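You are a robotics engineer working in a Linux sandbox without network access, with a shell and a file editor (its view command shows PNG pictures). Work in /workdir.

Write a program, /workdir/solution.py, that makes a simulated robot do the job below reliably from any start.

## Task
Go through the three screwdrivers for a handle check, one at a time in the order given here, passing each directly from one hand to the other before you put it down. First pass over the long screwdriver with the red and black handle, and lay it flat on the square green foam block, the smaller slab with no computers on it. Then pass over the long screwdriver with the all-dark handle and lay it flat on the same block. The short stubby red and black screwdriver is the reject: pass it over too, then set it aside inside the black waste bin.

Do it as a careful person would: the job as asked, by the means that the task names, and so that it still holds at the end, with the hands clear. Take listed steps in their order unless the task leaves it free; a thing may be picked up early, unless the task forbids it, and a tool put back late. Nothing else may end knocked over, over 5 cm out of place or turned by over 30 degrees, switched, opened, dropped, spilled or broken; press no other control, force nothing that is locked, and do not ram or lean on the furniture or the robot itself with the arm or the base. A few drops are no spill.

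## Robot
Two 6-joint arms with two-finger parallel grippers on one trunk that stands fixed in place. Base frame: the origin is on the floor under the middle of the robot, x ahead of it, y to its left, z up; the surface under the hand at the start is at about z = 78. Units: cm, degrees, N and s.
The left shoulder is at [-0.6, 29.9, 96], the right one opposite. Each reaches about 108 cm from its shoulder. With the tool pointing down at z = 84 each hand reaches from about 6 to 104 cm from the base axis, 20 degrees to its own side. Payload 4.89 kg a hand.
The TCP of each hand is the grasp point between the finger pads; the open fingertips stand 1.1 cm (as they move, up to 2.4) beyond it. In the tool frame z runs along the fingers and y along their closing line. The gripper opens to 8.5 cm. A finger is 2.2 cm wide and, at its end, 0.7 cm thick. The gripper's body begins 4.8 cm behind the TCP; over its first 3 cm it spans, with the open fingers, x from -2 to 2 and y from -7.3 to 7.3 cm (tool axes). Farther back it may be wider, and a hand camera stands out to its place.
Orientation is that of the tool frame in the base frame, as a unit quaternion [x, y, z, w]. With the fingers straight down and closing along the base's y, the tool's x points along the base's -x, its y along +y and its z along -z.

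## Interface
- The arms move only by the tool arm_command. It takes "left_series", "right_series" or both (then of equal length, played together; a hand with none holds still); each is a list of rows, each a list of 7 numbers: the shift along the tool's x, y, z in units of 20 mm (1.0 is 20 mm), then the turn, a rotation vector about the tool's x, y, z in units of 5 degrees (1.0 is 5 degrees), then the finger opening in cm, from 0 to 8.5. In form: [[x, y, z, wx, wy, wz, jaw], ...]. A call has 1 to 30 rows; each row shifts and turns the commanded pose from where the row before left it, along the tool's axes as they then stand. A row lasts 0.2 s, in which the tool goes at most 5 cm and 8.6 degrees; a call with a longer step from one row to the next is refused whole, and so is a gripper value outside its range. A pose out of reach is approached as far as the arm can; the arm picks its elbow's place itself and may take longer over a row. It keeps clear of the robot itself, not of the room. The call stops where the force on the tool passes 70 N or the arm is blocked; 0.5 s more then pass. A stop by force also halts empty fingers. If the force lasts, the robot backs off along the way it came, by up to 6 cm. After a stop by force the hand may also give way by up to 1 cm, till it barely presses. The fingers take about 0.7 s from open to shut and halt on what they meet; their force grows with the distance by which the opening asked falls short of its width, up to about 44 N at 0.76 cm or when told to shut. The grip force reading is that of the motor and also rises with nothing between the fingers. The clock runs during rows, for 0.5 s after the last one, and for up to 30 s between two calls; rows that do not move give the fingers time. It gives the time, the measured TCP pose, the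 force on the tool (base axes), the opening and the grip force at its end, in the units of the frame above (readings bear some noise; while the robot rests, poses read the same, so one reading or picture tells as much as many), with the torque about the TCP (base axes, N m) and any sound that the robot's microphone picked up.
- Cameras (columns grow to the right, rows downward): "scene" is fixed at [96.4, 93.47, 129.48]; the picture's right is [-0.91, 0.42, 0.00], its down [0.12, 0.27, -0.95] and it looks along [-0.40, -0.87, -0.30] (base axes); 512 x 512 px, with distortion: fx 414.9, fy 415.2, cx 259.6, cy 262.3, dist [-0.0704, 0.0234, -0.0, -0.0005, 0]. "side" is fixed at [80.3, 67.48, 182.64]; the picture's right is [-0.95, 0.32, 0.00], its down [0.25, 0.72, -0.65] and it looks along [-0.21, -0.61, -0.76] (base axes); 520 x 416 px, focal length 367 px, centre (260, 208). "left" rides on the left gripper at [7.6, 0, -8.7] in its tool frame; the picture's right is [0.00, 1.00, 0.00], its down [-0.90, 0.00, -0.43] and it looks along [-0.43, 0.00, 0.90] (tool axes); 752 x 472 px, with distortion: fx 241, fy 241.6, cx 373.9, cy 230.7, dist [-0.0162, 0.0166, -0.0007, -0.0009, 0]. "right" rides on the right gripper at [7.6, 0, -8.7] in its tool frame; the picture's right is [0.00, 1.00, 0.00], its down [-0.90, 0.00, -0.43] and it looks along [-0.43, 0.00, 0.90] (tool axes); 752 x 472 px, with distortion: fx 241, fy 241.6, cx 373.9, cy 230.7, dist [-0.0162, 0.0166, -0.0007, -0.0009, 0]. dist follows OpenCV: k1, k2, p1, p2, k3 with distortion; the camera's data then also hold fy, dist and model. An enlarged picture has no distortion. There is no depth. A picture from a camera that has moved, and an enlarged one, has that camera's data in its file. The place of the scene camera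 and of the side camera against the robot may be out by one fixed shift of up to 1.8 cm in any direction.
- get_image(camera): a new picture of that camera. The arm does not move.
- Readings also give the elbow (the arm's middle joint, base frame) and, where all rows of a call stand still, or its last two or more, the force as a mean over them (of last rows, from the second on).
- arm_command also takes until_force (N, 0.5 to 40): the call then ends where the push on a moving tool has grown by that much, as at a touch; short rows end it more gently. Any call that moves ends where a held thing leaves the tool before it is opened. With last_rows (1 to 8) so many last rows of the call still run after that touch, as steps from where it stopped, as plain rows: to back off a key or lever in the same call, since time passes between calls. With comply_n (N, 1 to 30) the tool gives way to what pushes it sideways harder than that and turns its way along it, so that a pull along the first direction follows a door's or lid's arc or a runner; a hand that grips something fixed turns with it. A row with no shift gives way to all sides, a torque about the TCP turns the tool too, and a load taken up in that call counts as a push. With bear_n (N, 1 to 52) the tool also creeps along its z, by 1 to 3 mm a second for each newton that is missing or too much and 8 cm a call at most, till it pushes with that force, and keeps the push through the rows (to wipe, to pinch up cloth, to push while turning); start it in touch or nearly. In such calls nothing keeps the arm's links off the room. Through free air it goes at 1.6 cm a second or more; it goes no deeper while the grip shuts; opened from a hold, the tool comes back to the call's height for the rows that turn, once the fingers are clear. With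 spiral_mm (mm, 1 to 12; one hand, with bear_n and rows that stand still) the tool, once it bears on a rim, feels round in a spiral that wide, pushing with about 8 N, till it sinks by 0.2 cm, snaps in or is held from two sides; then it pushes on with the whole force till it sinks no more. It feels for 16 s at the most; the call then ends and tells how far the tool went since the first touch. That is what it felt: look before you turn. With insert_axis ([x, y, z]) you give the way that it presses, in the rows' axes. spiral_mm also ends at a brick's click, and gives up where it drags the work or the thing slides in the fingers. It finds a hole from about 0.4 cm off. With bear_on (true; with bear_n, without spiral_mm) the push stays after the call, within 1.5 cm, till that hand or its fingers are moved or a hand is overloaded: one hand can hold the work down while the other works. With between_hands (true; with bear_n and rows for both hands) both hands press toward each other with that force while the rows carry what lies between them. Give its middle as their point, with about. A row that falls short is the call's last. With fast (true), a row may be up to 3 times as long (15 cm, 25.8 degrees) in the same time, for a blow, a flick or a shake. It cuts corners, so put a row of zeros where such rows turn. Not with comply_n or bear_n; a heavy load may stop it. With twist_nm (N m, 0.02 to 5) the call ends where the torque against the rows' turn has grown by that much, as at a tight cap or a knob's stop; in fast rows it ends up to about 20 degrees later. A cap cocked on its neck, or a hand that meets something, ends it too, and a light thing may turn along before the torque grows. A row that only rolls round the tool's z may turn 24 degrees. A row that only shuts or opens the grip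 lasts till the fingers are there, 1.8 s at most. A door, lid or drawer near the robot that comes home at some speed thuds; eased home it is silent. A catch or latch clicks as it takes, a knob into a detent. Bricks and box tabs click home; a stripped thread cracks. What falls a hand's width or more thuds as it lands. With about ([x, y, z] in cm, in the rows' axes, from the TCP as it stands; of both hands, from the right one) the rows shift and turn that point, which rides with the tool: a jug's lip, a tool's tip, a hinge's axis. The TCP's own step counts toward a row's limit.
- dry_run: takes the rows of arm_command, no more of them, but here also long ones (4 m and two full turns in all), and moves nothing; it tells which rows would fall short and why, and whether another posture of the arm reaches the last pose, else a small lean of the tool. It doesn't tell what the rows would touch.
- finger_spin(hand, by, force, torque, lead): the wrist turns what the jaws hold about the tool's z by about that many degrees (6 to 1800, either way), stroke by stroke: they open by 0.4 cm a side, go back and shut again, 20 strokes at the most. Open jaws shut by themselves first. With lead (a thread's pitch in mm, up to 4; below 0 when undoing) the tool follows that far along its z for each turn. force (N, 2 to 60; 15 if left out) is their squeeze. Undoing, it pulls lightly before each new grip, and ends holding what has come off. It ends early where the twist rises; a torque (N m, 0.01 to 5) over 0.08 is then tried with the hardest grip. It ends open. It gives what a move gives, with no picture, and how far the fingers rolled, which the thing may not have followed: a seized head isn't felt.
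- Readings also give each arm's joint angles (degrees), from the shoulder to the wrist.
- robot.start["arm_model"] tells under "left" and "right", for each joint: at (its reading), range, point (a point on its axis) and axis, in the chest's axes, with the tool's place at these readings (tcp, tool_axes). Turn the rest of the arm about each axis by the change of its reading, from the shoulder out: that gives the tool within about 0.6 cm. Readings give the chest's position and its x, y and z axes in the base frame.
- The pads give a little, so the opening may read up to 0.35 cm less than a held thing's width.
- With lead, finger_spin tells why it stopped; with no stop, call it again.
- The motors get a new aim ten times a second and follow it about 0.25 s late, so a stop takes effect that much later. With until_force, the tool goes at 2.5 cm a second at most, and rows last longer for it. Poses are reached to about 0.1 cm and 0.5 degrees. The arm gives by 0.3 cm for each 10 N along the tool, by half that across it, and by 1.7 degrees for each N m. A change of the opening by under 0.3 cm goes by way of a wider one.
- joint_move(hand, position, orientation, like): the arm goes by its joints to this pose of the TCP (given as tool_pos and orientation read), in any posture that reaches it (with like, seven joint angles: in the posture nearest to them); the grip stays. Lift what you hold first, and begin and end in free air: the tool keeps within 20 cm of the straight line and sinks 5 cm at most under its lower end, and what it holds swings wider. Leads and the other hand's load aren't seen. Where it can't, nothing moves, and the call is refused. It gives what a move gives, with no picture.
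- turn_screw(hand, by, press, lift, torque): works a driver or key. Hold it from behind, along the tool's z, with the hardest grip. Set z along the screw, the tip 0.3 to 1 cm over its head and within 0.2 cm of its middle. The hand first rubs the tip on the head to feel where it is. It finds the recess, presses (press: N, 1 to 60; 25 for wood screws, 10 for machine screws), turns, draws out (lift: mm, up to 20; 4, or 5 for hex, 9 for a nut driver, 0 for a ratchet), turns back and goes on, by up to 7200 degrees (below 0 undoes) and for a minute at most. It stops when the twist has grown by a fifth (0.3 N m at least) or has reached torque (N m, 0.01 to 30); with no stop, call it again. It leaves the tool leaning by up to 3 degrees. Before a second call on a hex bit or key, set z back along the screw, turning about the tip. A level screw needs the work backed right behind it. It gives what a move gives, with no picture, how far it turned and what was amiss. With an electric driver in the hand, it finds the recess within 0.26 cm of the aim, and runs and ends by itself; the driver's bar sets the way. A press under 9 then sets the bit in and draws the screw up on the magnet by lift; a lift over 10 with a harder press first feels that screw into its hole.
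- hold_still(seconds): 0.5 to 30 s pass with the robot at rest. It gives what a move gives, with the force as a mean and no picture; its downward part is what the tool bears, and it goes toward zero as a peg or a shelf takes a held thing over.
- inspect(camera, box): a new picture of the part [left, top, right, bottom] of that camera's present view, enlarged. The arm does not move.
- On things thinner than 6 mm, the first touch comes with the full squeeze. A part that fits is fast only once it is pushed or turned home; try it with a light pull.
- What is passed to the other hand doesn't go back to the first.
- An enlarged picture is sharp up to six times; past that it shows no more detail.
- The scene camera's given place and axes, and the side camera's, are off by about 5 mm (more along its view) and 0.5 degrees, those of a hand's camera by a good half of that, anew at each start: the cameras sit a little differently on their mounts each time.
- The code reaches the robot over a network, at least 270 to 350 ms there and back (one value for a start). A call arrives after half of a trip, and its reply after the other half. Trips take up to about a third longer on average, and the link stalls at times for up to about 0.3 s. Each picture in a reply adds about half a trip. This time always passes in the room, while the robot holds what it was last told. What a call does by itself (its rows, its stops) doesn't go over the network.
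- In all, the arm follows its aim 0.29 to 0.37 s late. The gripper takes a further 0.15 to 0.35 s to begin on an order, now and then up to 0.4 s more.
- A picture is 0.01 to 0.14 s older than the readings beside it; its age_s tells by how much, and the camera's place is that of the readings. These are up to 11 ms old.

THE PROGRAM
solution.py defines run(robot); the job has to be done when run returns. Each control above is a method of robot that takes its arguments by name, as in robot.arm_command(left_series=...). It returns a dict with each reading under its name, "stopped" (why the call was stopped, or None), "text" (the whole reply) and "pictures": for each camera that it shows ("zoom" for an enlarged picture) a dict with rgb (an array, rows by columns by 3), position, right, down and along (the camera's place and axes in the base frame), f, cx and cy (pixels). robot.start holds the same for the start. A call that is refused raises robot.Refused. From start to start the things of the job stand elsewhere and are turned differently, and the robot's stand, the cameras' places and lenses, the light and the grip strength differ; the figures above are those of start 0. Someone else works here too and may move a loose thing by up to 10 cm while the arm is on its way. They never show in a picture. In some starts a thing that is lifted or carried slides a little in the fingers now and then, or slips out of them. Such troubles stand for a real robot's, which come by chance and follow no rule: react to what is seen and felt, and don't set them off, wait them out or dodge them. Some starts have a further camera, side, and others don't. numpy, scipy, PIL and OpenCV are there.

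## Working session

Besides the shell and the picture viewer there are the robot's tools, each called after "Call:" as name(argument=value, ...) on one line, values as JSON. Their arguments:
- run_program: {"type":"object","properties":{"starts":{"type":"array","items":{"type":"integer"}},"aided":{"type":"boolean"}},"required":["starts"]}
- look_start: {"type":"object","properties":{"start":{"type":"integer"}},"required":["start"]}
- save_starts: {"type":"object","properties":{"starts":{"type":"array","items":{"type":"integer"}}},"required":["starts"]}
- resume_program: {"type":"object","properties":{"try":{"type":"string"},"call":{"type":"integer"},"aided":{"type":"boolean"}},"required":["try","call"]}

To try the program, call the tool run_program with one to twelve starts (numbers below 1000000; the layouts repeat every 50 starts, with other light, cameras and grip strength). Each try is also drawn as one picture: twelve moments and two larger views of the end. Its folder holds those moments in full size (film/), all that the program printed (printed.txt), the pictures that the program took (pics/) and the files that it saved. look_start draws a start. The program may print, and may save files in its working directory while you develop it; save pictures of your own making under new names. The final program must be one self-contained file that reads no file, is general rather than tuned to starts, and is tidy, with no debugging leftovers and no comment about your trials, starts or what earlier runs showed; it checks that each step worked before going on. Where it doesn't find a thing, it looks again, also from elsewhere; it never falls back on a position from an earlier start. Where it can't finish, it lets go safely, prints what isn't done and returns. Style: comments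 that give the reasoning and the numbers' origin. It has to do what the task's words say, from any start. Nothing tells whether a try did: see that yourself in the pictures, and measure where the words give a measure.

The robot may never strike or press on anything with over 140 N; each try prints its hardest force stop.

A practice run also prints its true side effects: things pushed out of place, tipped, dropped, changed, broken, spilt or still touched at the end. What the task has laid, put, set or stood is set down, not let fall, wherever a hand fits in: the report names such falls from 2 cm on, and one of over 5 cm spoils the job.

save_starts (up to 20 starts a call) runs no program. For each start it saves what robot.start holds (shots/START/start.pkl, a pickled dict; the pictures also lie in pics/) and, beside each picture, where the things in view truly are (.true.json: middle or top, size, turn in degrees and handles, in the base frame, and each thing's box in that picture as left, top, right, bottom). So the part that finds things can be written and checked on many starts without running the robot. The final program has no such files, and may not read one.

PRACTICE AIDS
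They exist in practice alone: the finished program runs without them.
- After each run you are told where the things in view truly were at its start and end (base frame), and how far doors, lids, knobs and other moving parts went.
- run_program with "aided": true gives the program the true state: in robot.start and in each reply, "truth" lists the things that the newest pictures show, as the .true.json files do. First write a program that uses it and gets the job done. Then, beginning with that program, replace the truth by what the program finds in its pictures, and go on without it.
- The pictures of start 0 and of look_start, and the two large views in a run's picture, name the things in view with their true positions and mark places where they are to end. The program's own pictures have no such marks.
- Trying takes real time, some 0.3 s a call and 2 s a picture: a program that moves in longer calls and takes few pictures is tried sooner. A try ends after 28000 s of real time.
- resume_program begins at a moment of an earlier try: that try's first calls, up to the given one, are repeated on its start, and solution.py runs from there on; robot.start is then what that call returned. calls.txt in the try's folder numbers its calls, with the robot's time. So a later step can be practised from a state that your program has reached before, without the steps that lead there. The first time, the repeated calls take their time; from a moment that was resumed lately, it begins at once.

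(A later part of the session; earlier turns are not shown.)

```bash
cd /workdir && ls && cat build.sh && wc -l src/* solution.py && cat src/e_job.py
```

```text
__pycache__
build.sh
dev
pics
runs
shots
solution.py
src
start0
#!/bin/sh
# usage: build.sh [spy [inject]]
cd /workdir; cat src/a_geometry.py src/c_plan.py src/d_vision.py src/d_hands.py src/e_job.py ${1:+src/spy.py} ${2:+src/$2.py} > solution.py && python -m py_compile solution.py && wc -l solution.py
   243 src/a_geometry.py
    93 src/aided_job.py
    26 src/beside.py
   378 src/c_plan.py
   146 src/d_hands.py
   417 src/d_vision.py
     7 src/doubt.py
   413 src/e_job.py
    80 src/exp1.py
    32 src/exp2.py
    19 src/inject.py
   275 src/old_c_plan.txt
     6 src/pre.py
    18 src/setdown.py
    72 src/spy.py
  1597 solution.py
  3822 total


class Eyes:
    """Takes the hand cameras' pictures."""

    def __init__(self, robot, hands):
        self.robot, self.hands = robot, hands
        self.wood = {}

    def view(self, camera, picture):
        if camera not in self.wood:      # the first picture overlooks the desk, and the exposure is fixed
            self.wood[camera] = wood_colour(picture)
        hands = {hand: (self.hands.pose(hand), self.hands.width(hand), self.hands.arm(hand)) for hand in OTHER}
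        return View(picture, self.wood[camera], camera, hands)

    def look(self, *cameras):
        return [self.view(camera, self.robot.get_image(camera=camera)["pictures"][camera]) for camera in cameras]

    def enlarge(self, view, point, half):
        """An enlarged picture of what lies within half cm of a point; the hand must not have moved since view."""
        pixel = project(view.picture, point)[0]
        half = half * view.picture["f"] / ((point - view.origin) @ view.picture["along"])
        last = np.array(view.colours.shape[1::-1]) - 1
        box = [int(v) for corner in (pixel - half, pixel + half) for v in np.clip(corner, 0, last)]
        return self.view(view.camera, self.robot.inspect(camera=view.camera, box=box)["pictures"]["zoom"])


# ---------------------------------------------------------------------------
# The job
# ---------------------------------------------------------------------------

ATTEMPTS = 12         # for each screwdriver
LEAST_MATCH = 0.55    # a shape fitted to the right thing overlaps it by 0.65 to 0.9


def turn_between(foam, other):
    return (other.yaw - foam.yaw + 90) % 180 - 90


def has_moved(foam, other):
    """Two looks at a block that stays differ by up to 1.5 cm and 4 degrees."""
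    return np.linalg.norm(other.xy - foam.xy) > 2.0 or abs(turn_between(foam, other)) > 8


def handle_shift(driver, line, other):
    """How far apart two lines put the places at which the handle is held."""
    s = np.array([0.2, 0.7]) * driver.profile[-1][0]
    return np.max(np.linalg.norm(point_on(line, s) - point_on(other, s), axis=1))


class Job:
    def __init__(self, robot):
        self.hands = Hands(robot)
        self.eyes = Eyes(robot, self.hands)
        self.bin = self.foam = None
        self.lines = {}                  # where each screwdriver was last seen lying
        self.passed, self.laid = set(), set()
        self.second = self.twists = None     # how the taking hand is to grip
        self.crowded = []                # points at which a grasp has failed
        self.mistaken = []               # lines that a closer look didn't bear out
        self.mishaps = (Trouble, robot.Refused)

    def see_to(self, driver):
        """Do whatever is still to be done for one screwdriver. True once it is seen in its place."""
        setbacks = 0                     # since it was picked up
        for _ in range(ATTEMPTS):
            try:
                self.hands.withdraw()
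                if self.hands.holder() is None:
                    if driver is STUBBY and driver in self.passed and self.shows_in_bin():
                        return True
                    if driver in self.laid:
                        if self.shows_on_block(driver):
                            return True
                        print("%s: it doesn't lie as it was laid" % driver.name)
                        self.laid.remove(driver)
                    self.find(driver)
                    self.pick(driver)
                    setbacks = 0
                elif setbacks < 3:       # try again, with the empty hand coming from elsewhere
                    self.hands.park(OTHER[self.hands.holder()], OUTLOOKS[setbacks - 1], self.bin)
                else:                    # it won't work with this hold, so begin again with a fresh one
                    self.set_down()
                    continue
                if driver not in self.passed:
                    self.pass_over(driver)
                if driver is STUBBY:
                    self.put_in_bin()
                else:
                    self.lay(driver)
            except self.mishaps as trouble:
                print("%s: %s" % (driver.name, trouble))
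                setbacks += 1
        return False

    # -- Looking ------------------------------------------------------------

    def locate_bin(self, views):
        fit = fit_shape(views, BinShape(), bin_place(views), (10, 10), None, 5.0)
        if fit.match < 0.75:             # a true fit gives 0.87 or more
            raise Trouble("the bin isn't to be seen")
        self.bin = fit.found

    def locate_block(self, views):
        _, xy, yaw = foam_places(desk_map(views, DESK + FOAM_SIZE[2], self.bin))[0]
        fit = max((fit_block(views, xy, yaw + turn, self.bin) for turn in (0, 90)), key=lambda fit: fit.match)
        if fit.match < 0.7:              # a true fit gives 0.8 or more
            raise Trouble("the foam block isn't to be seen")
        before, self.foam = self.foam, fit.found
        if before is not None and has_moved(before, self.foam):      # what lies on it has gone along
            turn = turn_between(before, self.foam)
            for driver in self.laid:
                butt, axis = self.lines[driver]
                butt = np.append(self.foam.xy, 0) + turned(butt - np.append(before.xy, 0), UP, turn)
                self.lines[driver] = Line(butt, turned(axis, UP, turn))

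    def survey(self, outlook):
        """Look over the desk with both hands, and note where the bin and the block are."""
        for hand in OTHER:
            self.hands.park(hand, outlook, self.bin)
        views = self.eyes.look(*OTHER)
        self.locate_bin(views)
        self.locate_block(views)
        return views

    def surveys(self):
        """The views from one outlook after the other."""
        for outlook in OUTLOOKS:
            try:
                yield self.survey(outlook)
            except Trouble as trouble:
                print("%s; looking from elsewhere" % trouble)

    def sight_of(self, view, driver, line):
        """The share of a handle that nothing hides in a view, and how steeply the view looks down on it."""
        x, y, z = point_on(line, np.linspace(-1, driver.profile[-1][0] + 1, 12)).T[:, None]
        weight = view.on_level(x, y, z, self.bin)[1]
        return np.mean(weight > 0), np.mean(weight)

    def examine(self, views, driver, xy, yaw):
        """Enlarge a likely place and fit the screwdriver there, either way round. Gives the evidence and the line."""
        end, surface = driver.profile[-1][0], surface_at(self.foam, xy)
        lines = [resting(driver, end / 2, xy, yaw + turn, surface) for turn in (0, 180)]
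        best = max(views, key=lambda view: self.sight_of(view, driver, lines[0]))
        if not self.sight_of(best, driver, lines[0])[0]:
            return 0.0, None
        view = self.eyes.enlarge(best, point_on(lines[0], end / 2), 17.0)
        results = []
        for line in lines:
            fit = fit_lying([view], driver, line, self.bin, 1.5)
            if may_lean(self.foam, driver, fit.found):
                fit = fit_lying([view, *views], driver, fit.found, self.bin, 1.5, level=False)
            shaft = min(shaft_shows(view, driver, fit.found), 0.45)
            doubt = 0.2 * sum(handle_shift(driver, fit.found, other) < 2.0 for other in self.mistaken)
            results.append((fit.match * self.sight_of(best, driver, fit.found)[0] + shaft / 2 - doubt, fit.found))
        return max(results, key=lambda result: result[0])

    def find(self, driver):
        """Search the desk for a screwdriver, from other outlooks too if need be.

        The right one gives an evidence of about 1.05, and most else less than 0.8.
        What passes for it all the same is shown up by the closer look before the grasp.
        """
        most = 0.8
        self.lines.pop(driver, None)
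        for views in self.surveys():
            colours = desk_map(views, surface_at(self.foam, np.dstack([MAP_X, MAP_Y])) + 1.6, self.bin)
            others = self.neighbours(driver)
            for _, xy, yaw in handle_places(colours, driver, self.foam):
                if others is not None and np.min(np.linalg.norm(others[:, :2] - xy, axis=1) - others[:, 3]) < 0.5:
                    continue
                evidence, line = self.examine(views, driver, xy, yaw)
                if evidence > most:
                    most, self.lines[driver] = evidence, line
                if most > 0.92:
                    return
        if driver not in self.lines:
            raise Trouble("it isn't to be seen")

    def seen_again(self, views, driver, within):
        """The lying screwdriver as it shows now, or None if that isn't within so many cm of where it was."""
        line = self.lines[driver]
        fit = fit_lying(views, driver, line, self.bin, 1.5, not may_lean(self.foam, driver, line))
        return fit.found if fit.match > LEAST_MATCH and handle_shift(driver, fit.found, line) < within else None

    def shows_on_block(self, driver):
        """Whether it lies where it was laid. That needs no search, so it is enough to see half of the handle."""
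        for views in self.surveys():
            views = [view for view in views if self.sight_of(view, driver, self.lines[driver])[0] >= 0.5]
            line = self.seen_again(views, driver, 3.0)
            if line is not None and lies_on(self.foam, driver, line):
                self.lines[driver] = line
                return True
        return False

    def check_hold(self, hand, s):
        """Look at a held screwdriver with both cameras, and correct the hold if its point s is clearly off."""
        driver, hold = self.hands.load[hand]
        fit = fit_held(self.eyes.look(*OTHER), driver, self.hands.pose(hand), hold)
        points = np.array([held_at(hold), s])
        off = np.linalg.norm(point_on(fit.found, points) - point_on(hold, points), axis=1)
        if fit.match > LEAST_MATCH and np.max(off) > 0.9:
            self.hands.load[hand] = (driver, fit.found)
        return self.hands.load[hand][1]

    def shows_in_bin(self):
        hand = OTHER[STUBBY.giver]
        self.hands.travel(hand, self.way_into_bin(placing_hold(STUBBY, BY_THE_SHAFT))[0], self.bin)
        return red_in_bin(*self.eyes.look(hand), self.bin) > 2.0      # its two red bands cover 7 to 12 cm^2

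    # -- Doing --------------------------------------------------------------

    def neighbours(self, driver):
        """The other screwdrivers on the block as balls, or None."""
        balls = [driver_balls(other, self.lines[other]) for other in self.laid - {driver}]
        return np.vstack(balls) if balls else None

    def plan_placing(self, driver, hold):
        """Cost and plan of the last step, for the hand that the screwdriver is passed to."""
        hand = OTHER[driver.giver]
        if driver is STUBBY:
            return plan_binning(hand, driver, hold, self.bin)
        return plan_laying(hand, driver, hold, self.foam, self.bin, self.neighbours(driver))

    def go_over(self, hand, driver):
        """Choose a grasp with which the rest can be done, and bring the hand over it, just wide enough open."""
        line = self.lines[driver]
        picking = functools.lru_cache(None)(
            lambda grip: plan_pick(hand, driver, line, grip, self.foam, self.bin, self.neighbours(driver)))
        placing = functools.lru_cache(None)(lambda grip: self.plan_placing(driver, placing_hold(driver, grip))[0])

        def work_out(first, second):
            cost, grasp = picking(first)
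            return (cost + placing(second) if grasp else np.inf), (grasp, second)

        def failures(grip):
            return sum(np.linalg.norm(point_on(line, grip.s) - point) < 2.0 for point in self.crowded)

        grasp, self.second = cheapest([(cost + 30 * failures(first), functools.partial(work_out, first, second))
                                       for cost, first, second in grip_choices(driver, driver in self.passed)
                                       ])[1] or (None, None)
        if grasp is None:
            raise Trouble("the %s hand can't get at it" % hand)
        self.hands.set_jaw(hand, wide_for(driver, held_at(grasp.hold)))
        self.hands.travel(hand, hovering(grasp.pose), self.bin)
        return grasp

    def choose_twists(self, hand, driver):
        """(cost, twist) for the pass, from a look at how the screwdriver lies.

        A long one is laid the same way up as it lay. But if it has fallen or been
        rolled, it may be upside down, and its hang hole, which goes right through,
        doesn't tell. Taken over across the hole, it is laid on its side either way.
        """
        if driver is STUBBY:
            return [(0, TWIST), (0, -TWIST)]
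        hole = hole_angle(*self.eyes.look(hand), driver, self.lines[driver])
        if hole is None or (abs(hole) < 30 and driver not in self.hands.dropped):
            return [(0, 0)]
        return [(abs(twist) / 30, twist) for twist in (hole - 90, hole + 90) if abs(twist) < 125] + [(40, 0)]

    def pick(self, driver):
        """Pick it up; once it has been passed, only with the hand that it was passed to."""
        hands, hand = self.hands, OTHER[driver.giver] if driver in self.passed else driver.giver
        hands.park(OTHER[hand], ASIDE, self.bin)
        self.go_over(hand, driver)
        line = self.seen_again(self.eyes.look(hand), driver, 3.0)
        if line is None:
            self.mistaken.append(self.lines[driver])
            raise Trouble("it isn't where it was seen")
        self.lines[driver] = line
        grasp = self.go_over(hand, driver)
        self.twists = self.choose_twists(hand, driver)
        # It may be moved at any time, so look again before the fingers go round it; if in doubt, from above.
        hands.straight(hand, backed(grasp.pose, CLEAR))
        if not still_there(*self.eyes.look(hand), driver, self.lines[driver], self.bin):
            hands.straight(hand, hovering(grasp.pose))
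            if self.seen_again(self.eyes.look(hand), driver, 1.0) is None:
                raise Trouble("it has been moved")
            hands.straight(hand, backed(grasp.pose, CLEAR))
        try:
            hands.grasp(hand, driver, grasp, 8)
        except Trouble:
            self.crowded.append(point_on(self.lines[driver], held_at(grasp.hold)))
            raise
        self.mistaken.clear()
        # The bin widens upwards, so lift along its wall.
        up = UP + (BIN_RIM - BIN_FOOT) / BIN_HEIGHT * heading(yaw_of(grasp.pose.p[:2] - self.bin))
        hands.straight(hand, Pose(grasp.pose.p + (TALLEST + 3.0) * up, grasp.pose.R))

    def pass_over(self, driver):
        hands, giver, taker = self.hands, driver.giver, OTHER[driver.giver]
        first = hands.load[giver][1]
        second = placing_hold(driver, self.second)
        poses = plan_pass(giver, driver, first, second, self.twists, self.lines[driver], self.foam, self.bin)
        if poses is None:
            raise Trouble("there is no room to pass it")
        hands.travel(giver, poses.giver, self.bin)
        hands.travel(taker, backed(poses.taker, STAND_OFF), self.bin)
        goal, s = poses.taker, held_at(second)
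        seen = self.check_hold(giver, s)
        if seen is not first:            # it has slid: follow it, but keep the hands as far apart as planned
            if driver is not STUBBY:
                s = max(1.3, s + held_at(seen) - held_at(first))
            line = in_base(poses.giver, seen)
            goal = Pose(goal.p + point_on(line, s) - point_on(in_base(goal, second), held_at(second)), goal.R)
            second = between_pads(in_tool(goal, line))
        hands.set_jaw(taker, max(3.0, wide_for(driver, s)))
        try:
            hands.straight(taker, backed(goal, CLEAR))
            hands.grasp(taker, driver, Grasp(goal, second), 6)
        except Trouble:
            hands.straight(taker, backed(goal, STAND_OFF))
            raise
        self.passed.add(driver)
        try:
            hands.let_go(giver, wide_for(driver, held_at(seen)) + 0.6)
        finally:
            hands.straight(giver, backed(poses.giver, STAND_OFF))
        hands.set_jaw(giver, OPEN)
        self.check_hold(taker, 0.0)
        hands.park(giver, OUTLOOKS[0], self.bin)

    def lay(self, driver):
        hands, hand = self.hands, OTHER[driver.giver]
        hold, foam = hands.load[hand][1], self.foam
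        pose = self.plan_placing(driver, hold)[1]
        if pose is None:
            raise Trouble("no place on the block is within reach")
        hands.travel(hand, raised(pose, OVER_FOAM), self.bin)
        # The block may have been moved. The arm hides much of it now, so if in doubt, look from above.
        fit = fit_block(self.eyes.look(*OTHER), *foam, self.bin)
        if fit.match < 0.7 or has_moved(foam, fit.found):
            self.survey(OUTLOOKS[0])
            if has_moved(foam, self.foam):
                raise Trouble("the block has been moved")
            hands.travel(hand, raised(pose, OVER_FOAM), self.bin)
        # Should it have pitched in the fingers, the first, firmer push levels it on the foam.
        hands.straight(hand, raised(pose, 1.2), 0.5, until_force=10)
        if not hands.straight(hand, raised(pose, -1.5), 0.15, until_force=5):
            hands.straight(hand, raised(pose, OVER_FOAM))
            raise Trouble("the block wasn't felt under it")
        hands.let_go(hand, wide_for(driver, held_at(hold)) - 0.4)
        self.laid.add(driver)
        self.lines[driver] = in_base(pose, hold)

    def way_into_bin(self, hold):
        poses = self.plan_placing(STUBBY, hold)[1]
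        if poses is None:
            raise Trouble("the bin is out of reach")
        return poses

    def put_in_bin(self):
        hands, hand = self.hands, OTHER[STUBBY.giver]
        hold = hands.load[hand][1]
        for _ in range(3):               # straight from above, the bin's place is seen best
            hands.travel(hand, self.way_into_bin(hold)[0], self.bin)
            before = self.bin
            self.locate_bin(self.eyes.look(hand))
            if np.linalg.norm(self.bin - before) < 2.0:
                break
        poses = self.way_into_bin(hold)
        hands.travel(hand, poses[0], self.bin)
        try:
            if hands.follow(hand, poses[:-1], 0.5, until_force=8):
                raise Trouble("the hand met the bin")
            hands.straight(hand, poses[-1], 0.2, until_force=4)
            hands.let_go(hand, max(3.0, wide_for(STUBBY, held_at(hold))))
        finally:
            now = hands.pose(hand)
            hands.follow(hand, [now] + [pose for pose in poses[::-1] if pose.p[2] > now.p[2]], 1.5)
        hands.set_jaw(hand, OPEN)

    def set_down(self):
        """Lower what is held onto the desk, and let go."""
        hands, hand = self.hands, self.hands.holder()
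        driver, hold = hands.load[hand]
        pose = plan_setting_down(hand, hands.pose(hand), driver, hold, self.lines[driver], self.foam, self.bin)
        try:
            hands.park(OTHER[hand], ASIDE, self.bin)
            if pose is not None:
                hands.travel(hand, raised(pose, TALLEST + 2.0), self.bin)
        finally:
            if hands.load[hand] is not None:
                now = hands.pose(hand)
                hands.straight(hand, raised(now, DESK - now.p[2]), 0.4, until_force=5)
                hands.let_go(hand, wide_for(driver, held_at(hold)))

    def finish(self):
        """Leave nothing in the hands, and the hands clear of everything."""
        steps = [self.set_down] if self.hands.holder() is not None else []
        steps += [self.hands.withdraw]
        steps += [functools.partial(self.hands.park, hand, OUTLOOKS[0], self.bin) for hand in OTHER]
        for step in steps:
            try:
                step()
            except self.mishaps as trouble:
                print(trouble)


def run(robot):
    job = Job(robot)
    try:
        # The order is part of the job, so it ends at the first screwdriver that can't be seen to.
        undone = list(itertools.dropwhile(job.see_to, (RED, DARK, STUBBY)))
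        if not undone:                   # the long ones once more, in case they were disturbed meanwhile
            undone = list(itertools.dropwhile(job.see_to, (RED, DARK)))[:1]
    finally:
        job.finish()
    if undone:
        print("Not done: " + ", ".join(driver.name for driver in undone) + ".")
    else:
        print("All three were passed over; the long ones lie on the block, the stubby is in the bin.")
```

```bash
cd /workdir && cat src/d_vision.py && cat dev/t_confirm.py
```

```text
# ---------------------------------------------------------------------------
# Seeing. Only the hand cameras are used: they are always there, and can be
# moved until nothing is in the way. A thing is first searched for in a map of
# the desk, then its shape is fitted to the pixels.
# ---------------------------------------------------------------------------

def soft(x):
    return 0.5 + 0.5 * np.tanh(x / 2)


def log_colours(picture):
    """Brightness, red against green, green against blue. Shade changes mostly the first."""
    r, g, b = np.log(cv2.GaussianBlur(picture["rgb"].astype(np.float32), (0, 0), 0.8) + 6).transpose(2, 0, 1)
    return np.dstack([g, r - g, g - b])


def burnt_out(picture):
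    """1 where red is cut off at the top of its range; on wood and foam it is the first to be."""
    return soft((cv2.GaussianBlur(picture["rgb"][..., 0].astype(np.float32), (0, 0), 0.8) - 249) / 1.5)


def project(picture, points):
    """Pixels of base-frame points, and whether they are in the picture."""
    x, y, z = np.moveaxis((points - picture["position"]) @ camera_axes(picture), -1, 0)
    x, y = (np.clip(v / np.maximum(z, 0.1), -2, 2) for v in (x, y))
    k1, k2, p1, p2, k3 = picture.get("dist", np.zeros(5))
    rr = x * x + y * y
    gain = 1 + rr * (k1 + rr * (k2 + rr * k3))
    u = picture["cx"] + picture["f"] * (x * gain + 2 * p1 * x * y + p2 * (rr + 2 * x * x))
    v = picture["cy"] + picture.get("fy", picture["f"]) * (y * gain + 2 * p2 * x * y + p1 * (rr + 2 * y * y))
    height, width = picture["rgb"].shape[:2]
    return np.stack([u, v], -1), (z > 0.1) & (u >= 0) & (u <= width - 1) & (v >= 0) & (v <= height - 1)


def camera_axes(picture):
    return np.c_[picture["right"], picture["down"], picture["along"]]


def wood_colour(picture):
    """The camera's rendering of the desk, most of whose middle is bare."""
    x, y = np.meshgrid(np.arange(50.0, 72.0), np.arange(-30.0, 40.0))
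    pixels, seen = project(picture, np.dstack([x, y, np.full_like(x, DESK)]))
    u, v = pixels[seen].astype(int).T
    colours = log_colours(picture)
    light, _, b = np.median(colours[v, u], axis=0)
    # The middle may be over-exposed, so red is read off all that isn't and that is otherwise like it.
    unlike = np.abs(colours[..., 0] - light) / 0.4 + np.abs(colours[..., 2] - b) / 0.05 + 2 * burnt_out(picture)
    return np.array([light, np.median(colours[unlike < 1, 1]), b])


def hand_boxes(opening):
    """Fingers, their links and the palm as boxes (low, high) in the tool frame, a little oversize."""
    half = opening / 2
    boxes = [((-2.1, -7.4, -9.0), (2.1, 7.4, -5.3))]
    for k in (-1, 1):
        boxes += [((-1.3, k * (half - 0.1), -2.6), (1.3, k * (half + 1.5), fingertip(opening) + 0.2)),
                  ((-2.1, k * (min(half, 3.0) - 0.2), -6.0), (2.1, k * min(7.4, half + 4.5), -1.2))]
    return np.array(boxes)


def past_balls(origin, rays, balls):
    """For each ray and ball: how far along the ray it comes closest, and the square of that distance."""
    to = balls[:, :3] - origin
    along = np.maximum(rays @ to.T, 0)
    return along, np.maximum(np.sum(to * to, axis=1) - along ** 2, 0)


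def past_bin(origin, rays, centre):
    """By how much each ray misses the bin; below 0 where it hits."""
    fall = np.minimum(rays[:, 2], -1e-3)
    rim, foot = ((z - origin[2]) / fall for z in (DESK + BIN_HEIGHT, DESK))
    flat, to = rays[:, :2], centre - origin[:2]
    closest = np.clip(flat @ to / (np.sum(flat * flat, axis=1) + 1e-9), np.maximum(rim, 0), foot)
    miss = []
    for t in (np.maximum(rim, 0), closest, foot):
        radius = np.interp(origin[2] + t * fall, (DESK, DESK + BIN_HEIGHT), (BIN_FOOT, BIN_RIM))
        miss.append(np.linalg.norm(flat * t[:, None] - to, axis=1) - radius)
    return np.min(miss, axis=0)


class View:
    """A picture, with how red, dark and green each pixel is, and what of the robot is in it."""

    def __init__(self, picture, wood, camera, hands):
        """hands: for each hand, its pose, its opening and its arm's balls."""
        self.picture, self.camera, self.hands = picture, camera, hands
        self.origin = np.array(picture["position"], float)
        # Against wood, (light, a, b) measure about (-0.5, 0.55, -0.2) on the red
        # plastic, (-0.7, -0.08, -0.23) on the grips and (0.25, -0.27, -0.06) on the
        # foam. Wood itself lies along a = b / 2, and gets warmer in deep shade.
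        self.tones = (log_colours(picture) - wood).astype(np.float32)
        light, a, b = self.tones.transpose(2, 0, 1)
        tint = a - b / 2
        red = soft((tint - 0.25) / 0.04) * soft((light + 2.0) / 0.1)
        green = (soft((-0.13 - tint) / 0.025) * soft((b + 0.2) / 0.03) * soft((0.25 - b) / 0.04)
                 * soft((light + 1.5) / 0.1))
        # Where red is cut off, blue alone tells: up to 0.2 on wood, 0.25 to 0.65 on the foam, more on white.
        blue = light - b
        green += burnt_out(picture) * (soft((blue - 0.23) / 0.015) * soft((0.7 - blue) / 0.03) - green)
        grey = soft((-0.115 - b + 0.16 * np.maximum(0, -0.6 - light)) / 0.025) * soft((-0.1 - light) / 0.06)
        dark = np.maximum(grey, soft((-1.7 - light) / 0.1)) * (1 - red) * (1 - green)
        self.colours = np.dstack([red, dark, green]).astype(np.float32)

    def blocked(self, rays, bin_xy):
        """How far each ray goes before it meets the robot or the bin; infinite if it doesn't."""
        free = np.full(len(rays), np.inf)
        if bin_xy is not None:
            free[past_bin(self.origin, rays, bin_xy) < 0.8] = np.linalg.norm(bin_xy - self.origin[:2]) + BIN_RIM
        for hand, (pose, opening, balls) in self.hands.items():
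            local = rays @ pose.R + 1e-9
            for box in hand_boxes(opening):
                t = (box - (self.origin - pose.p) @ pose.R)[:, None] / local
                enter, leave = np.maximum(t.min(axis=0).max(axis=1), 0), t.max(axis=0).min(axis=1)
                free = np.minimum(free, np.where(enter < leave, enter, np.inf))
            if hand != self.camera:
                along, squared = past_balls(self.origin, rays, balls[6:])
                free = np.minimum(free, np.where(squared < (balls[6:, 3] + 0.3) ** 2, along, np.inf).min(axis=1))
        return free

    def on_level(self, x, y, z, bin_xy):
        """The colours on a grid of points at height z, and how well each point is seen."""
        points = np.dstack([x, y, np.full_like(x, z)])
        pixels, seen = project(self.picture, points)
        rays = (points - self.origin)[seen]
        distance = np.linalg.norm(rays, axis=1)
        weight = np.zeros(x.shape)
        weight[seen] = np.isinf(self.blocked(rays / distance[:, None], bin_xy)) * (rays[:, 2] / distance) ** 4
        return cv2.remap(self.colours, pixels.astype(np.float32), None, cv2.INTER_LINEAR), weight

    def around(self, balls, bin_xy, count=3000):
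        """About count pixels on some balls, or None if they are out of view."""
        corners = balls[:, None, :3] + balls[:, None, 3:] * np.vstack([np.eye(3), -np.eye(3)])
        height, width = self.colours.shape[:2]
        pixels = project(self.picture, corners.reshape(-1, 3))[0]
        low, high = np.maximum(pixels.min(axis=0), 0), np.minimum(pixels.max(axis=0), (width - 1, height - 1))
        if np.any(high - low < 2):
            return None
        stride = max(0.5, np.sqrt(np.prod(high - low) / count))
        grid = np.dstack(np.meshgrid(*(np.arange(a, b, stride) for a, b in zip(low, high)))).astype(np.float32)
        colours = cv2.remap(cv2.GaussianBlur(self.colours, (0, 0), stride / 2), grid, None, cv2.INTER_LINEAR)
        p = self.picture
        lens = np.array([[p["f"], 0, p["cx"]], [0, p.get("fy", p["f"]), p["cy"]], [0, 0, 1]], float)
        flat = cv2.undistortPoints(grid.reshape(-1, 1, 2), lens, np.array(p.get("dist", np.zeros(5)), float))[:, 0]
        rays = np.c_[flat, np.ones(len(flat))] @ camera_axes(p).T
        rays /= np.linalg.norm(rays, axis=1)[:, None]
        along, squared = past_balls(self.origin, rays, balls)
        depth = along[np.arange(len(rays)), np.argmin(squared, axis=1)]
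        # The robot and the bin are as dark as a grip, so dark tells nothing even in front of them.
        free = self.blocked(rays, bin_xy)
        trust = np.c_[free > depth - 0.5, np.isinf(free), np.isinf(free)]
        keep = np.any(squared < balls[:, 3] ** 2, axis=1) & trust[:, 0]
        if keep.sum() < 30:
            return None
        pitch = np.median(depth[keep]) / p["f"]
        return Patch(self.origin, rays[keep], colours.reshape(-1, 3)[keep], trust[keep],
                     0.6 * max(stride, 1.0) * pitch, (stride * pitch) ** 2)


# blur: how soft an edge looks (cm); area: what one ray stands for (cm^2)
Patch = namedtuple("Patch", "origin rays colours trust blur area")
Fit = namedtuple("Fit", "found match cover")


def fit_shape(views, shape, guess, spread, bin_xy, reach):
    """Least-squares fit of a shape's parameters to the pixels, from a guess that is good to about spread.

    shape.balls bounds the shape, shape.observed picks the colours that count and
    shape.paint gives those that it would show. The first round looks reach cm
    beyond the guess with soft edges, the second close round the result with
    sharp ones. match is the overlap of painted and seen colour over their
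    union; cover is the overlap over the painted alone, so shadows don't lower it.
    """
    guess, spread = np.array(guess, float), np.array(spread, float)
    steps = np.zeros(len(guess))
    for margin, least_blur in ((reach + 0.8, reach / 6), (0.8, 0.0)):
        balls = shape.balls(guess + spread * steps) + [0, 0, 0, margin]
        patches = [patch for patch in (view.around(balls, bin_xy) for view in views) if patch]
        if not patches:
            return Fit(guess, 0.0, 0.0)
        observed = [shape.observed(patch) for patch in patches]

        def painted(steps):
            for patch, (colours, trust) in zip(patches, observed):
                paint = shape.paint(guess + spread * steps, patch.origin, patch.rays, max(least_blur, patch.blur))
                yield paint * trust, colours * trust, patch.area

        def misfit(steps):
            # A step of one spread costs as much as a wrong square of 4 mm.
            return np.concatenate([0.4 * steps] + [(a - b).ravel() * np.sqrt(area) for a, b, area in painted(steps)])

        steps = least_squares(misfit, steps, ftol=1e-3, max_nfev=25).x
    both, either, shown = sum(area * np.array([np.minimum(a, b).sum(), np.maximum(a, b).sum(), a.sum()])
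                              for a, b, area in painted(steps)) + 1e-9
    return Fit(guess + spread * steps, both / (either + 1e-3), both / (shown + 1e-3))


class HandleShape:
    """A screwdriver's handle, moved from a given line: along it, aside, up, in yaw and in rise, about the point s.

    It is painted as a row of balls in a space stretched along its axis, which
    keeps its blunt ends blunt.
    """
    STRETCH = 2.6

    def __init__(self, driver, line, s, aside):
        self.driver, self.line, self.s, self.aside = driver, line, s, aside
        end = driver.profile[-1][0]
        self.along = np.linspace(0.45, end - 0.45, int(end / 0.36))
        outline = np.linspace(0, end, 100)
        apart = self.STRETCH * (self.along[:, None] - outline)
        self.radius = np.minimum(np.hypot(apart, radius_at(driver, outline)).min(axis=1),
                                 self.STRETCH * np.minimum(self.along, end - self.along))

    def moved(self, p):
        up = np.cross(self.line.axis, self.aside)
        axis = np.c_[self.line.axis, self.aside, up] @ heading(p[3], p[4])
        return Line(point_on(self.line, self.s + p[0]) + p[1] * self.aside + p[2] * up - self.s * axis, axis)

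    def balls(self, p):
        return np.c_[point_on(self.moved(p), self.along), self.radius][::2]

    def observed(self, patch):
        return patch.colours[:, :2], patch.trust[:, :2]

    def paint(self, p, origin, rays, blur):
        line = self.moved(p)
        stretch = np.eye(3) + (self.STRETCH - 1) * np.outer(line.axis, line.axis)
        origin, rays = (origin - line.butt) @ stretch, rays @ stretch
        rays = rays / np.linalg.norm(rays, axis=1)[:, None]
        along, squared = past_balls(origin, rays, np.outer(self.STRETCH * self.along, line.axis))
        miss = np.sqrt(squared) - self.radius
        depth = along - np.sqrt(np.maximum(self.radius ** 2 - squared, 0))
        first = depth[np.arange(len(rays)), np.argmin(depth + 50 * np.maximum(miss, 0), axis=1)]
        red = redness(self.driver, (origin @ line.axis + first * (rays @ line.axis)) / self.STRETCH, blur)
        return soft(-miss.min(axis=1) / blur)[:, None] * np.c_[red, 1 - red]


def redness(driver, s, blur):
    """1 where the handle is red: at both ends, if at all."""
    if driver.grip is None:
        return np.zeros_like(s)
    return soft((driver.grip[0] - s) / blur) + soft((s - driver.grip[1]) / blur)


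class FoamShape:
    """The block at (x, y, yaw). What lies on it hides it, so red and dark pixels don't count."""

    def balls(self, p):
        corners = itertools.product((-5.5, 0, 5.5), (-4.1, 0, 4.1))
        return np.array([[*(p[:2] + a * heading(p[2])[:2] + b * heading(p[2] + 90)[:2]), DESK + 1.2, 4.9]
                         for a, b in corners])

    def observed(self, patch):
        red, dark, green = patch.colours.T
        return green, patch.trust[:, 2] * np.clip(1 - red - dark, 0, 1)

    def paint(self, p, origin, rays, blur):
        axes, miss = np.c_[heading(p[2]), heading(p[2] + 90)][:2], []
        for z in DESK + FOAM_SIZE[2] * np.array([0, 0.5, 1]):
            hit = origin[:2] + rays[:, :2] * ((z - origin[2]) / np.minimum(rays[:, 2:], -1e-3))
            miss.append(np.max(np.abs((hit - p[:2]) @ axes) - np.array(FOAM_SIZE[:2]) / 2, axis=1))
        return soft(-np.min(miss, axis=0) / blur)


class BinShape:
    """The bin at (x, y): dark inside and out."""

    def balls(self, p):
        return np.array([[*p, DESK + z, BIN_RIM + 2.5] for z in (5, 10, 15, 20, 24)])

    def observed(self, patch):
        return patch.colours[:, 1], patch.trust[:, 1]

    def paint(self, p, origin, rays, blur):
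        return soft(-past_bin(origin, rays, p) / blur)


CELL = 0.4
MAP_X, MAP_Y = np.meshgrid(np.arange(28.0, 104.0, CELL), np.arange(-66.0, 64.0, CELL))   # all that a hand can reach


def desk_map(views, z, bin_xy):
    """Red, dark and green on the level z, mostly from the view that looks down on each place most steeply."""
    levels = [view.on_level(MAP_X, MAP_Y, z, bin_xy) for view in views]
    total = sum(weight for _, weight in levels) + 1e-6
    return (sum(colours * weight[..., None] for colours, weight in levels) / total[..., None]).astype(np.float32)


def best_places(maps, stencil, size, yaws, count):
    """Where a stencil fits the maps best, as (score, xy, yaw); stencil(along, across) gives one weight per map."""
    x, y = np.meshgrid(*[np.arange(-int(size / CELL), int(size / CELL) + 1) * CELL] * 2)
    scores = []
    for yaw in yaws:
        c, s, _ = heading(yaw)
        scores.append(sum(cv2.filter2D(layer, -1, weights.astype(np.float32), borderType=cv2.BORDER_CONSTANT)
                          for layer, weights in zip(maps, stencil(c * x + s * y, c * y - s * x))))
    best, turn = np.max(scores, axis=0), np.argmax(scores, axis=0)
    places = []
    for _ in range(count):
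        at = np.unravel_index(np.argmax(best), best.shape)
        places.append((best[at], np.array([MAP_X[at], MAP_Y[at]]), yaws[turn[at]]))
        best[np.hypot(MAP_X - MAP_X[at], MAP_Y - MAP_Y[at]) < 5] = -1
    return places


def handle_places(colours, driver, foam):
    """Likely places of a handle's middle: its own colours within its outline, and neither round it.

    Nor may there be green round it, except the block's: the larger slab has dark and red things on it.
    """
    end = driver.profile[-1][0]

    def stencil(along, across):
        s = along + end / 2
        outside = np.maximum(np.abs(across) - radius_at(driver, np.clip(s, 1.0, end - 0.5)), np.abs(along) - end / 2)
        inside, ring = outside < 0, (outside > 0.8) & (outside < 2.0)
        ring = ring / ring.sum()
        if driver.grip is None:
            return -1.0 * inside / inside.sum() - ring, inside / inside.sum() - 1.5 * ring, -ring
        red, dark = inside * redness(driver, s, 0.2), inside * (1 - redness(driver, s, 0.2))
        red, dark = red / red.sum(), dark / dark.sum()
        return red / 2 - dark / 4 - ring, dark / 2 - red / 4 - ring, -ring

    slab = colours[..., 2] * (over_block(foam, np.dstack([MAP_X, MAP_Y])) < -4)
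    return best_places([colours[..., 0], colours[..., 1], slab], stencil, end / 2 + 3, range(0, 360, 12), 4)


def foam_places(colours):
    """Likely places of the block: green within its outline and not round it, which rules out the larger slab."""
    def stencil(along, across):
        outside = np.maximum(np.abs(along) - FOAM_SIZE[0] / 2, np.abs(across) - FOAM_SIZE[1] / 2)
        inside, ring = outside < 0, (outside > 1.5) & (outside < 4.0)
        return [inside / inside.sum() - 2.0 * ring / ring.sum()]

    return best_places([colours[..., 2]], stencil, 16, range(0, 180, 10), 2)


def bin_place(views):
    """The rough place of the bin: where its outline would be dark within and not round about."""
    patches = [view.around(np.array([[66.0, 0.0, DESK, 80.0]]), None) for view in views]

    def score(xy):
        miss = np.concatenate([past_bin(patch.origin, patch.rays, xy) for patch in patches])
        inside, ring = trust & (miss < 0), trust & (miss > 1.5) & (miss < 5)
        return dark[inside].sum() / (inside.sum() + 20) - dark[ring].sum() / (ring.sum() + 20)

    dark = np.concatenate([patch.colours[:, 1] for patch in patches])
    trust = np.concatenate([patch.trust[:, 1] & (patch.rays[:, 2] < -0.1) for patch in patches])
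    return max(np.c_[MAP_X[::8, ::8].ravel(), MAP_Y[::8, ::8].ravel()], key=score)


def fit_lying(views, driver, line, bin_xy, reach, level=True):
    """A lying screwdriver's line, refined; unless level, its height and slope are in doubt too."""
    shape = HandleShape(driver, line, driver.profile[-1][0] / 2, unit(np.cross(UP, line.axis)))
    fit = fit_shape(views, shape, np.zeros(5), (3, 3, 0.01, 30, 0.1) if level else (3, 3, 1.5, 30, 12), bin_xy, reach)
    return fit._replace(found=shape.moved(fit.found))


def fit_block(views, xy, yaw, bin_xy):
    fit = fit_shape(views, FoamShape(), (*xy, yaw), (5, 5, 30), bin_xy, 2.5)
    return fit._replace(found=Foam(fit.found[:2], fit.found[2]))


def still_there(view, driver, line, bin_xy):
    """Whether a handle shows where it is expected.

    From close by the view is flat and the hand's shadow deep, so the outline is held to its place.
    """
    shape = HandleShape(driver, line, driver.profile[-1][0] / 2, unit(np.cross(UP, line.axis)))
    fit = fit_shape([view], shape, np.zeros(5), (0.05, 0.05, 0.05, 0.5, 0.1), bin_xy, 0.5)
    return fit.cover > 0.7 and fit.match > 0.55      # 1.2 cm to one side, they fall to about 0.6 and 0.45


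def fit_held(views, driver, pose, hold):
    """The hold as it is seen. Between flat pads a thing can only slide and pitch in their plane."""
    shape = HandleShape(driver, in_base(pose, hold), held_at(hold), pose.R[:, 1])
    fit = fit_shape(views, shape, np.zeros(5), (1.5, 0.3, 0.8, 2, 10), None, 1.2)
    return fit._replace(found=between_pads(in_tool(pose, shape.moved(fit.found))))


def shaft_shows(view, driver, line):
    """How clearly a thin line runs where the shaft would: steel mirrors the wood, but has a glint and dark edges."""
    s = np.linspace(driver.profile[-1][0] + 0.6, driver.length - 0.6, 24)
    across = unit(np.cross(line.axis, point_on(line, s[12]) - view.origin))
    points = point_on(line, s)[:, None] + np.multiply.outer(np.arange(-1.4, 1.45, 0.1), across)
    pixels, seen = project(view.picture, points)
    tones = cv2.remap(view.tones, pixels.astype(np.float32), None, cv2.INTER_LINEAR) * [1, 3, 3]
    # Each point against the nearer in colour of those 5 mm to either side, so that a plain edge doesn't count.
    odd = np.minimum(*(np.linalg.norm(tones[:, 5:-5] - side, axis=2) for side in (tones[:, :-10], tones[:, 10:])))
    odd = cv2.dilate(odd * seen[:, 5:-5], np.ones((1, 5)))
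    return np.max(np.mean(np.minimum(odd, 0.6), axis=0))


def hole_angle(view, driver, line):
    """How far round from the top the hang hole in a long handle lies; None if it is at the side, out of sight."""
    s, angles = np.arange(0.4, 2.4, 0.05), np.arange(-84, 85, 2.0)
    top = unit(np.cross(np.cross(line.axis, UP), line.axis))
    outwards = np.array([turned(top, line.axis, angle) for angle in angles])
    skin = point_on(line, s)[:, None] + np.multiply.outer(radius_at(driver, s), outwards)
    light = cv2.remap(view.tones, project(view.picture, skin)[0].astype(np.float32), None, cv2.INTER_LINEAR)[..., 0]
    light = cv2.GaussianBlur(light, (0, 0), 2)
    # The hole is 7 mm wide, and darker than the skin 5 mm to either side and towards the butt.
    darker = np.min([light[10:, :-18], light[10:, 18:], light[:-10, 9:-9]], axis=0) - light[10:, 9:-9]
    if np.max(darker) < 0.35:            # plain skin gives up to 0.3
        return None
    return angles[9 + np.argmax(np.max(darker, axis=0))]


def red_in_bin(view, bin_xy):
    """The area (cm^2) of the bin's floor that is redder than the rest; it is too dark there for the usual colours."""
    x, y = np.meshgrid(*[np.arange(-BIN_FOOT, BIN_FOOT, 0.2)] * 2)
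    pixels, seen = project(view.picture, np.dstack([x + bin_xy[0], y + bin_xy[1], np.full_like(x, BIN_FLOOR + 1.7)]))
    warmth = cv2.remap(view.tones, pixels.astype(np.float32), None, cv2.INTER_LINEAR)[..., 1]
    warmth = warmth[seen & (np.hypot(x, y) < BIN_FOOT - 0.5)]
    return np.sum(warmth > np.median(warmth) + 0.3) * 0.2 ** 2
import sys,glob,pickle,os
from vis import *
exec(open('/workdir/src/d_hands.py').read()); exec(open('/workdir/src/e_job.py').read())
rng=np.random.default_rng(0); J=Job.__new__(Job); pos=[]; neg=[]
runs=[r for r in sorted(glob.glob('/workdir/runs/0[23]*')) if os.path.exists(r+'/log.pkl') and '020_' not in r][int(sys.argv[1])::2]
def trial(vs,d,line):
    vs=[v for v in vs if J.sight_of(v,d,line)[0]>=0.5]
    f=fit_lying(vs,d,line,J.bin,1.5,not may_lean(J.foam,d,line)); return len(vs),f
for run in runs:
    L=log(run); W=woods(L); S=[(a,b) for a,b in zip(L,L[1:]) if a['tag'].endswith('survey') and b['n']==a['n']+1 and b['tag']==a['tag'] and abs(a['readings']['left_tool_pos'][0]-52)<1]
    last=S[-1]; J.bin=true_bin(last[1]); J.foam=true_foam(last[1]); vs=[view(l,W) for l in last]; v0=[view(l,W) for l in S[0]]
    v1=[[view(l,W) for l in s] for s in S if s[1]['T']['flat']['centre'][2]>81 and s[1]['T']['cross']['centre'][2]<81][0]
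    for k in ('flat','cross'):
        d=DRV[k]; o=last[1]['T'][k]; T=resting(d,d.length/2,o['centre'][:2],o['yaw'],80.5)
        G=resting(d,5,point_on(T,5)[:2]+rng.uniform(-1.2,1.2,2),o['yaw']+rng.uniform(-6,6),80.5)
        n,f=trial(vs,d,G); pos.append((f.match,n,handle_shift(d,f.found,T),handle_shift(d,f.found,G),lies_on(J.foam,d,f.found),int(run.split('start')[1])))
        n,f=trial(v0 if k=='flat' else v1,d,G); neg.append((f.match,handle_shift(d,f.found,G)))
P=np.array(pos,float); N=np.array(neg); print(len(P),'match',np.percentile(P[:,0],[0,5,50]),'views',np.bincount(P[:,1].astype(int)),'err',np.percentile(P[:,2],[50,95,100]),'shift max',P[:,3].max().round(1),'on',P[:,4].mean())
print(P[np.argsort(P[:,0])[:3]]); print('absent: match',np.percentile(N[:,0],[50,95,100]),'accepted',np.sum((N[:,0]>0.55)&(N[:,1]<3)))
```

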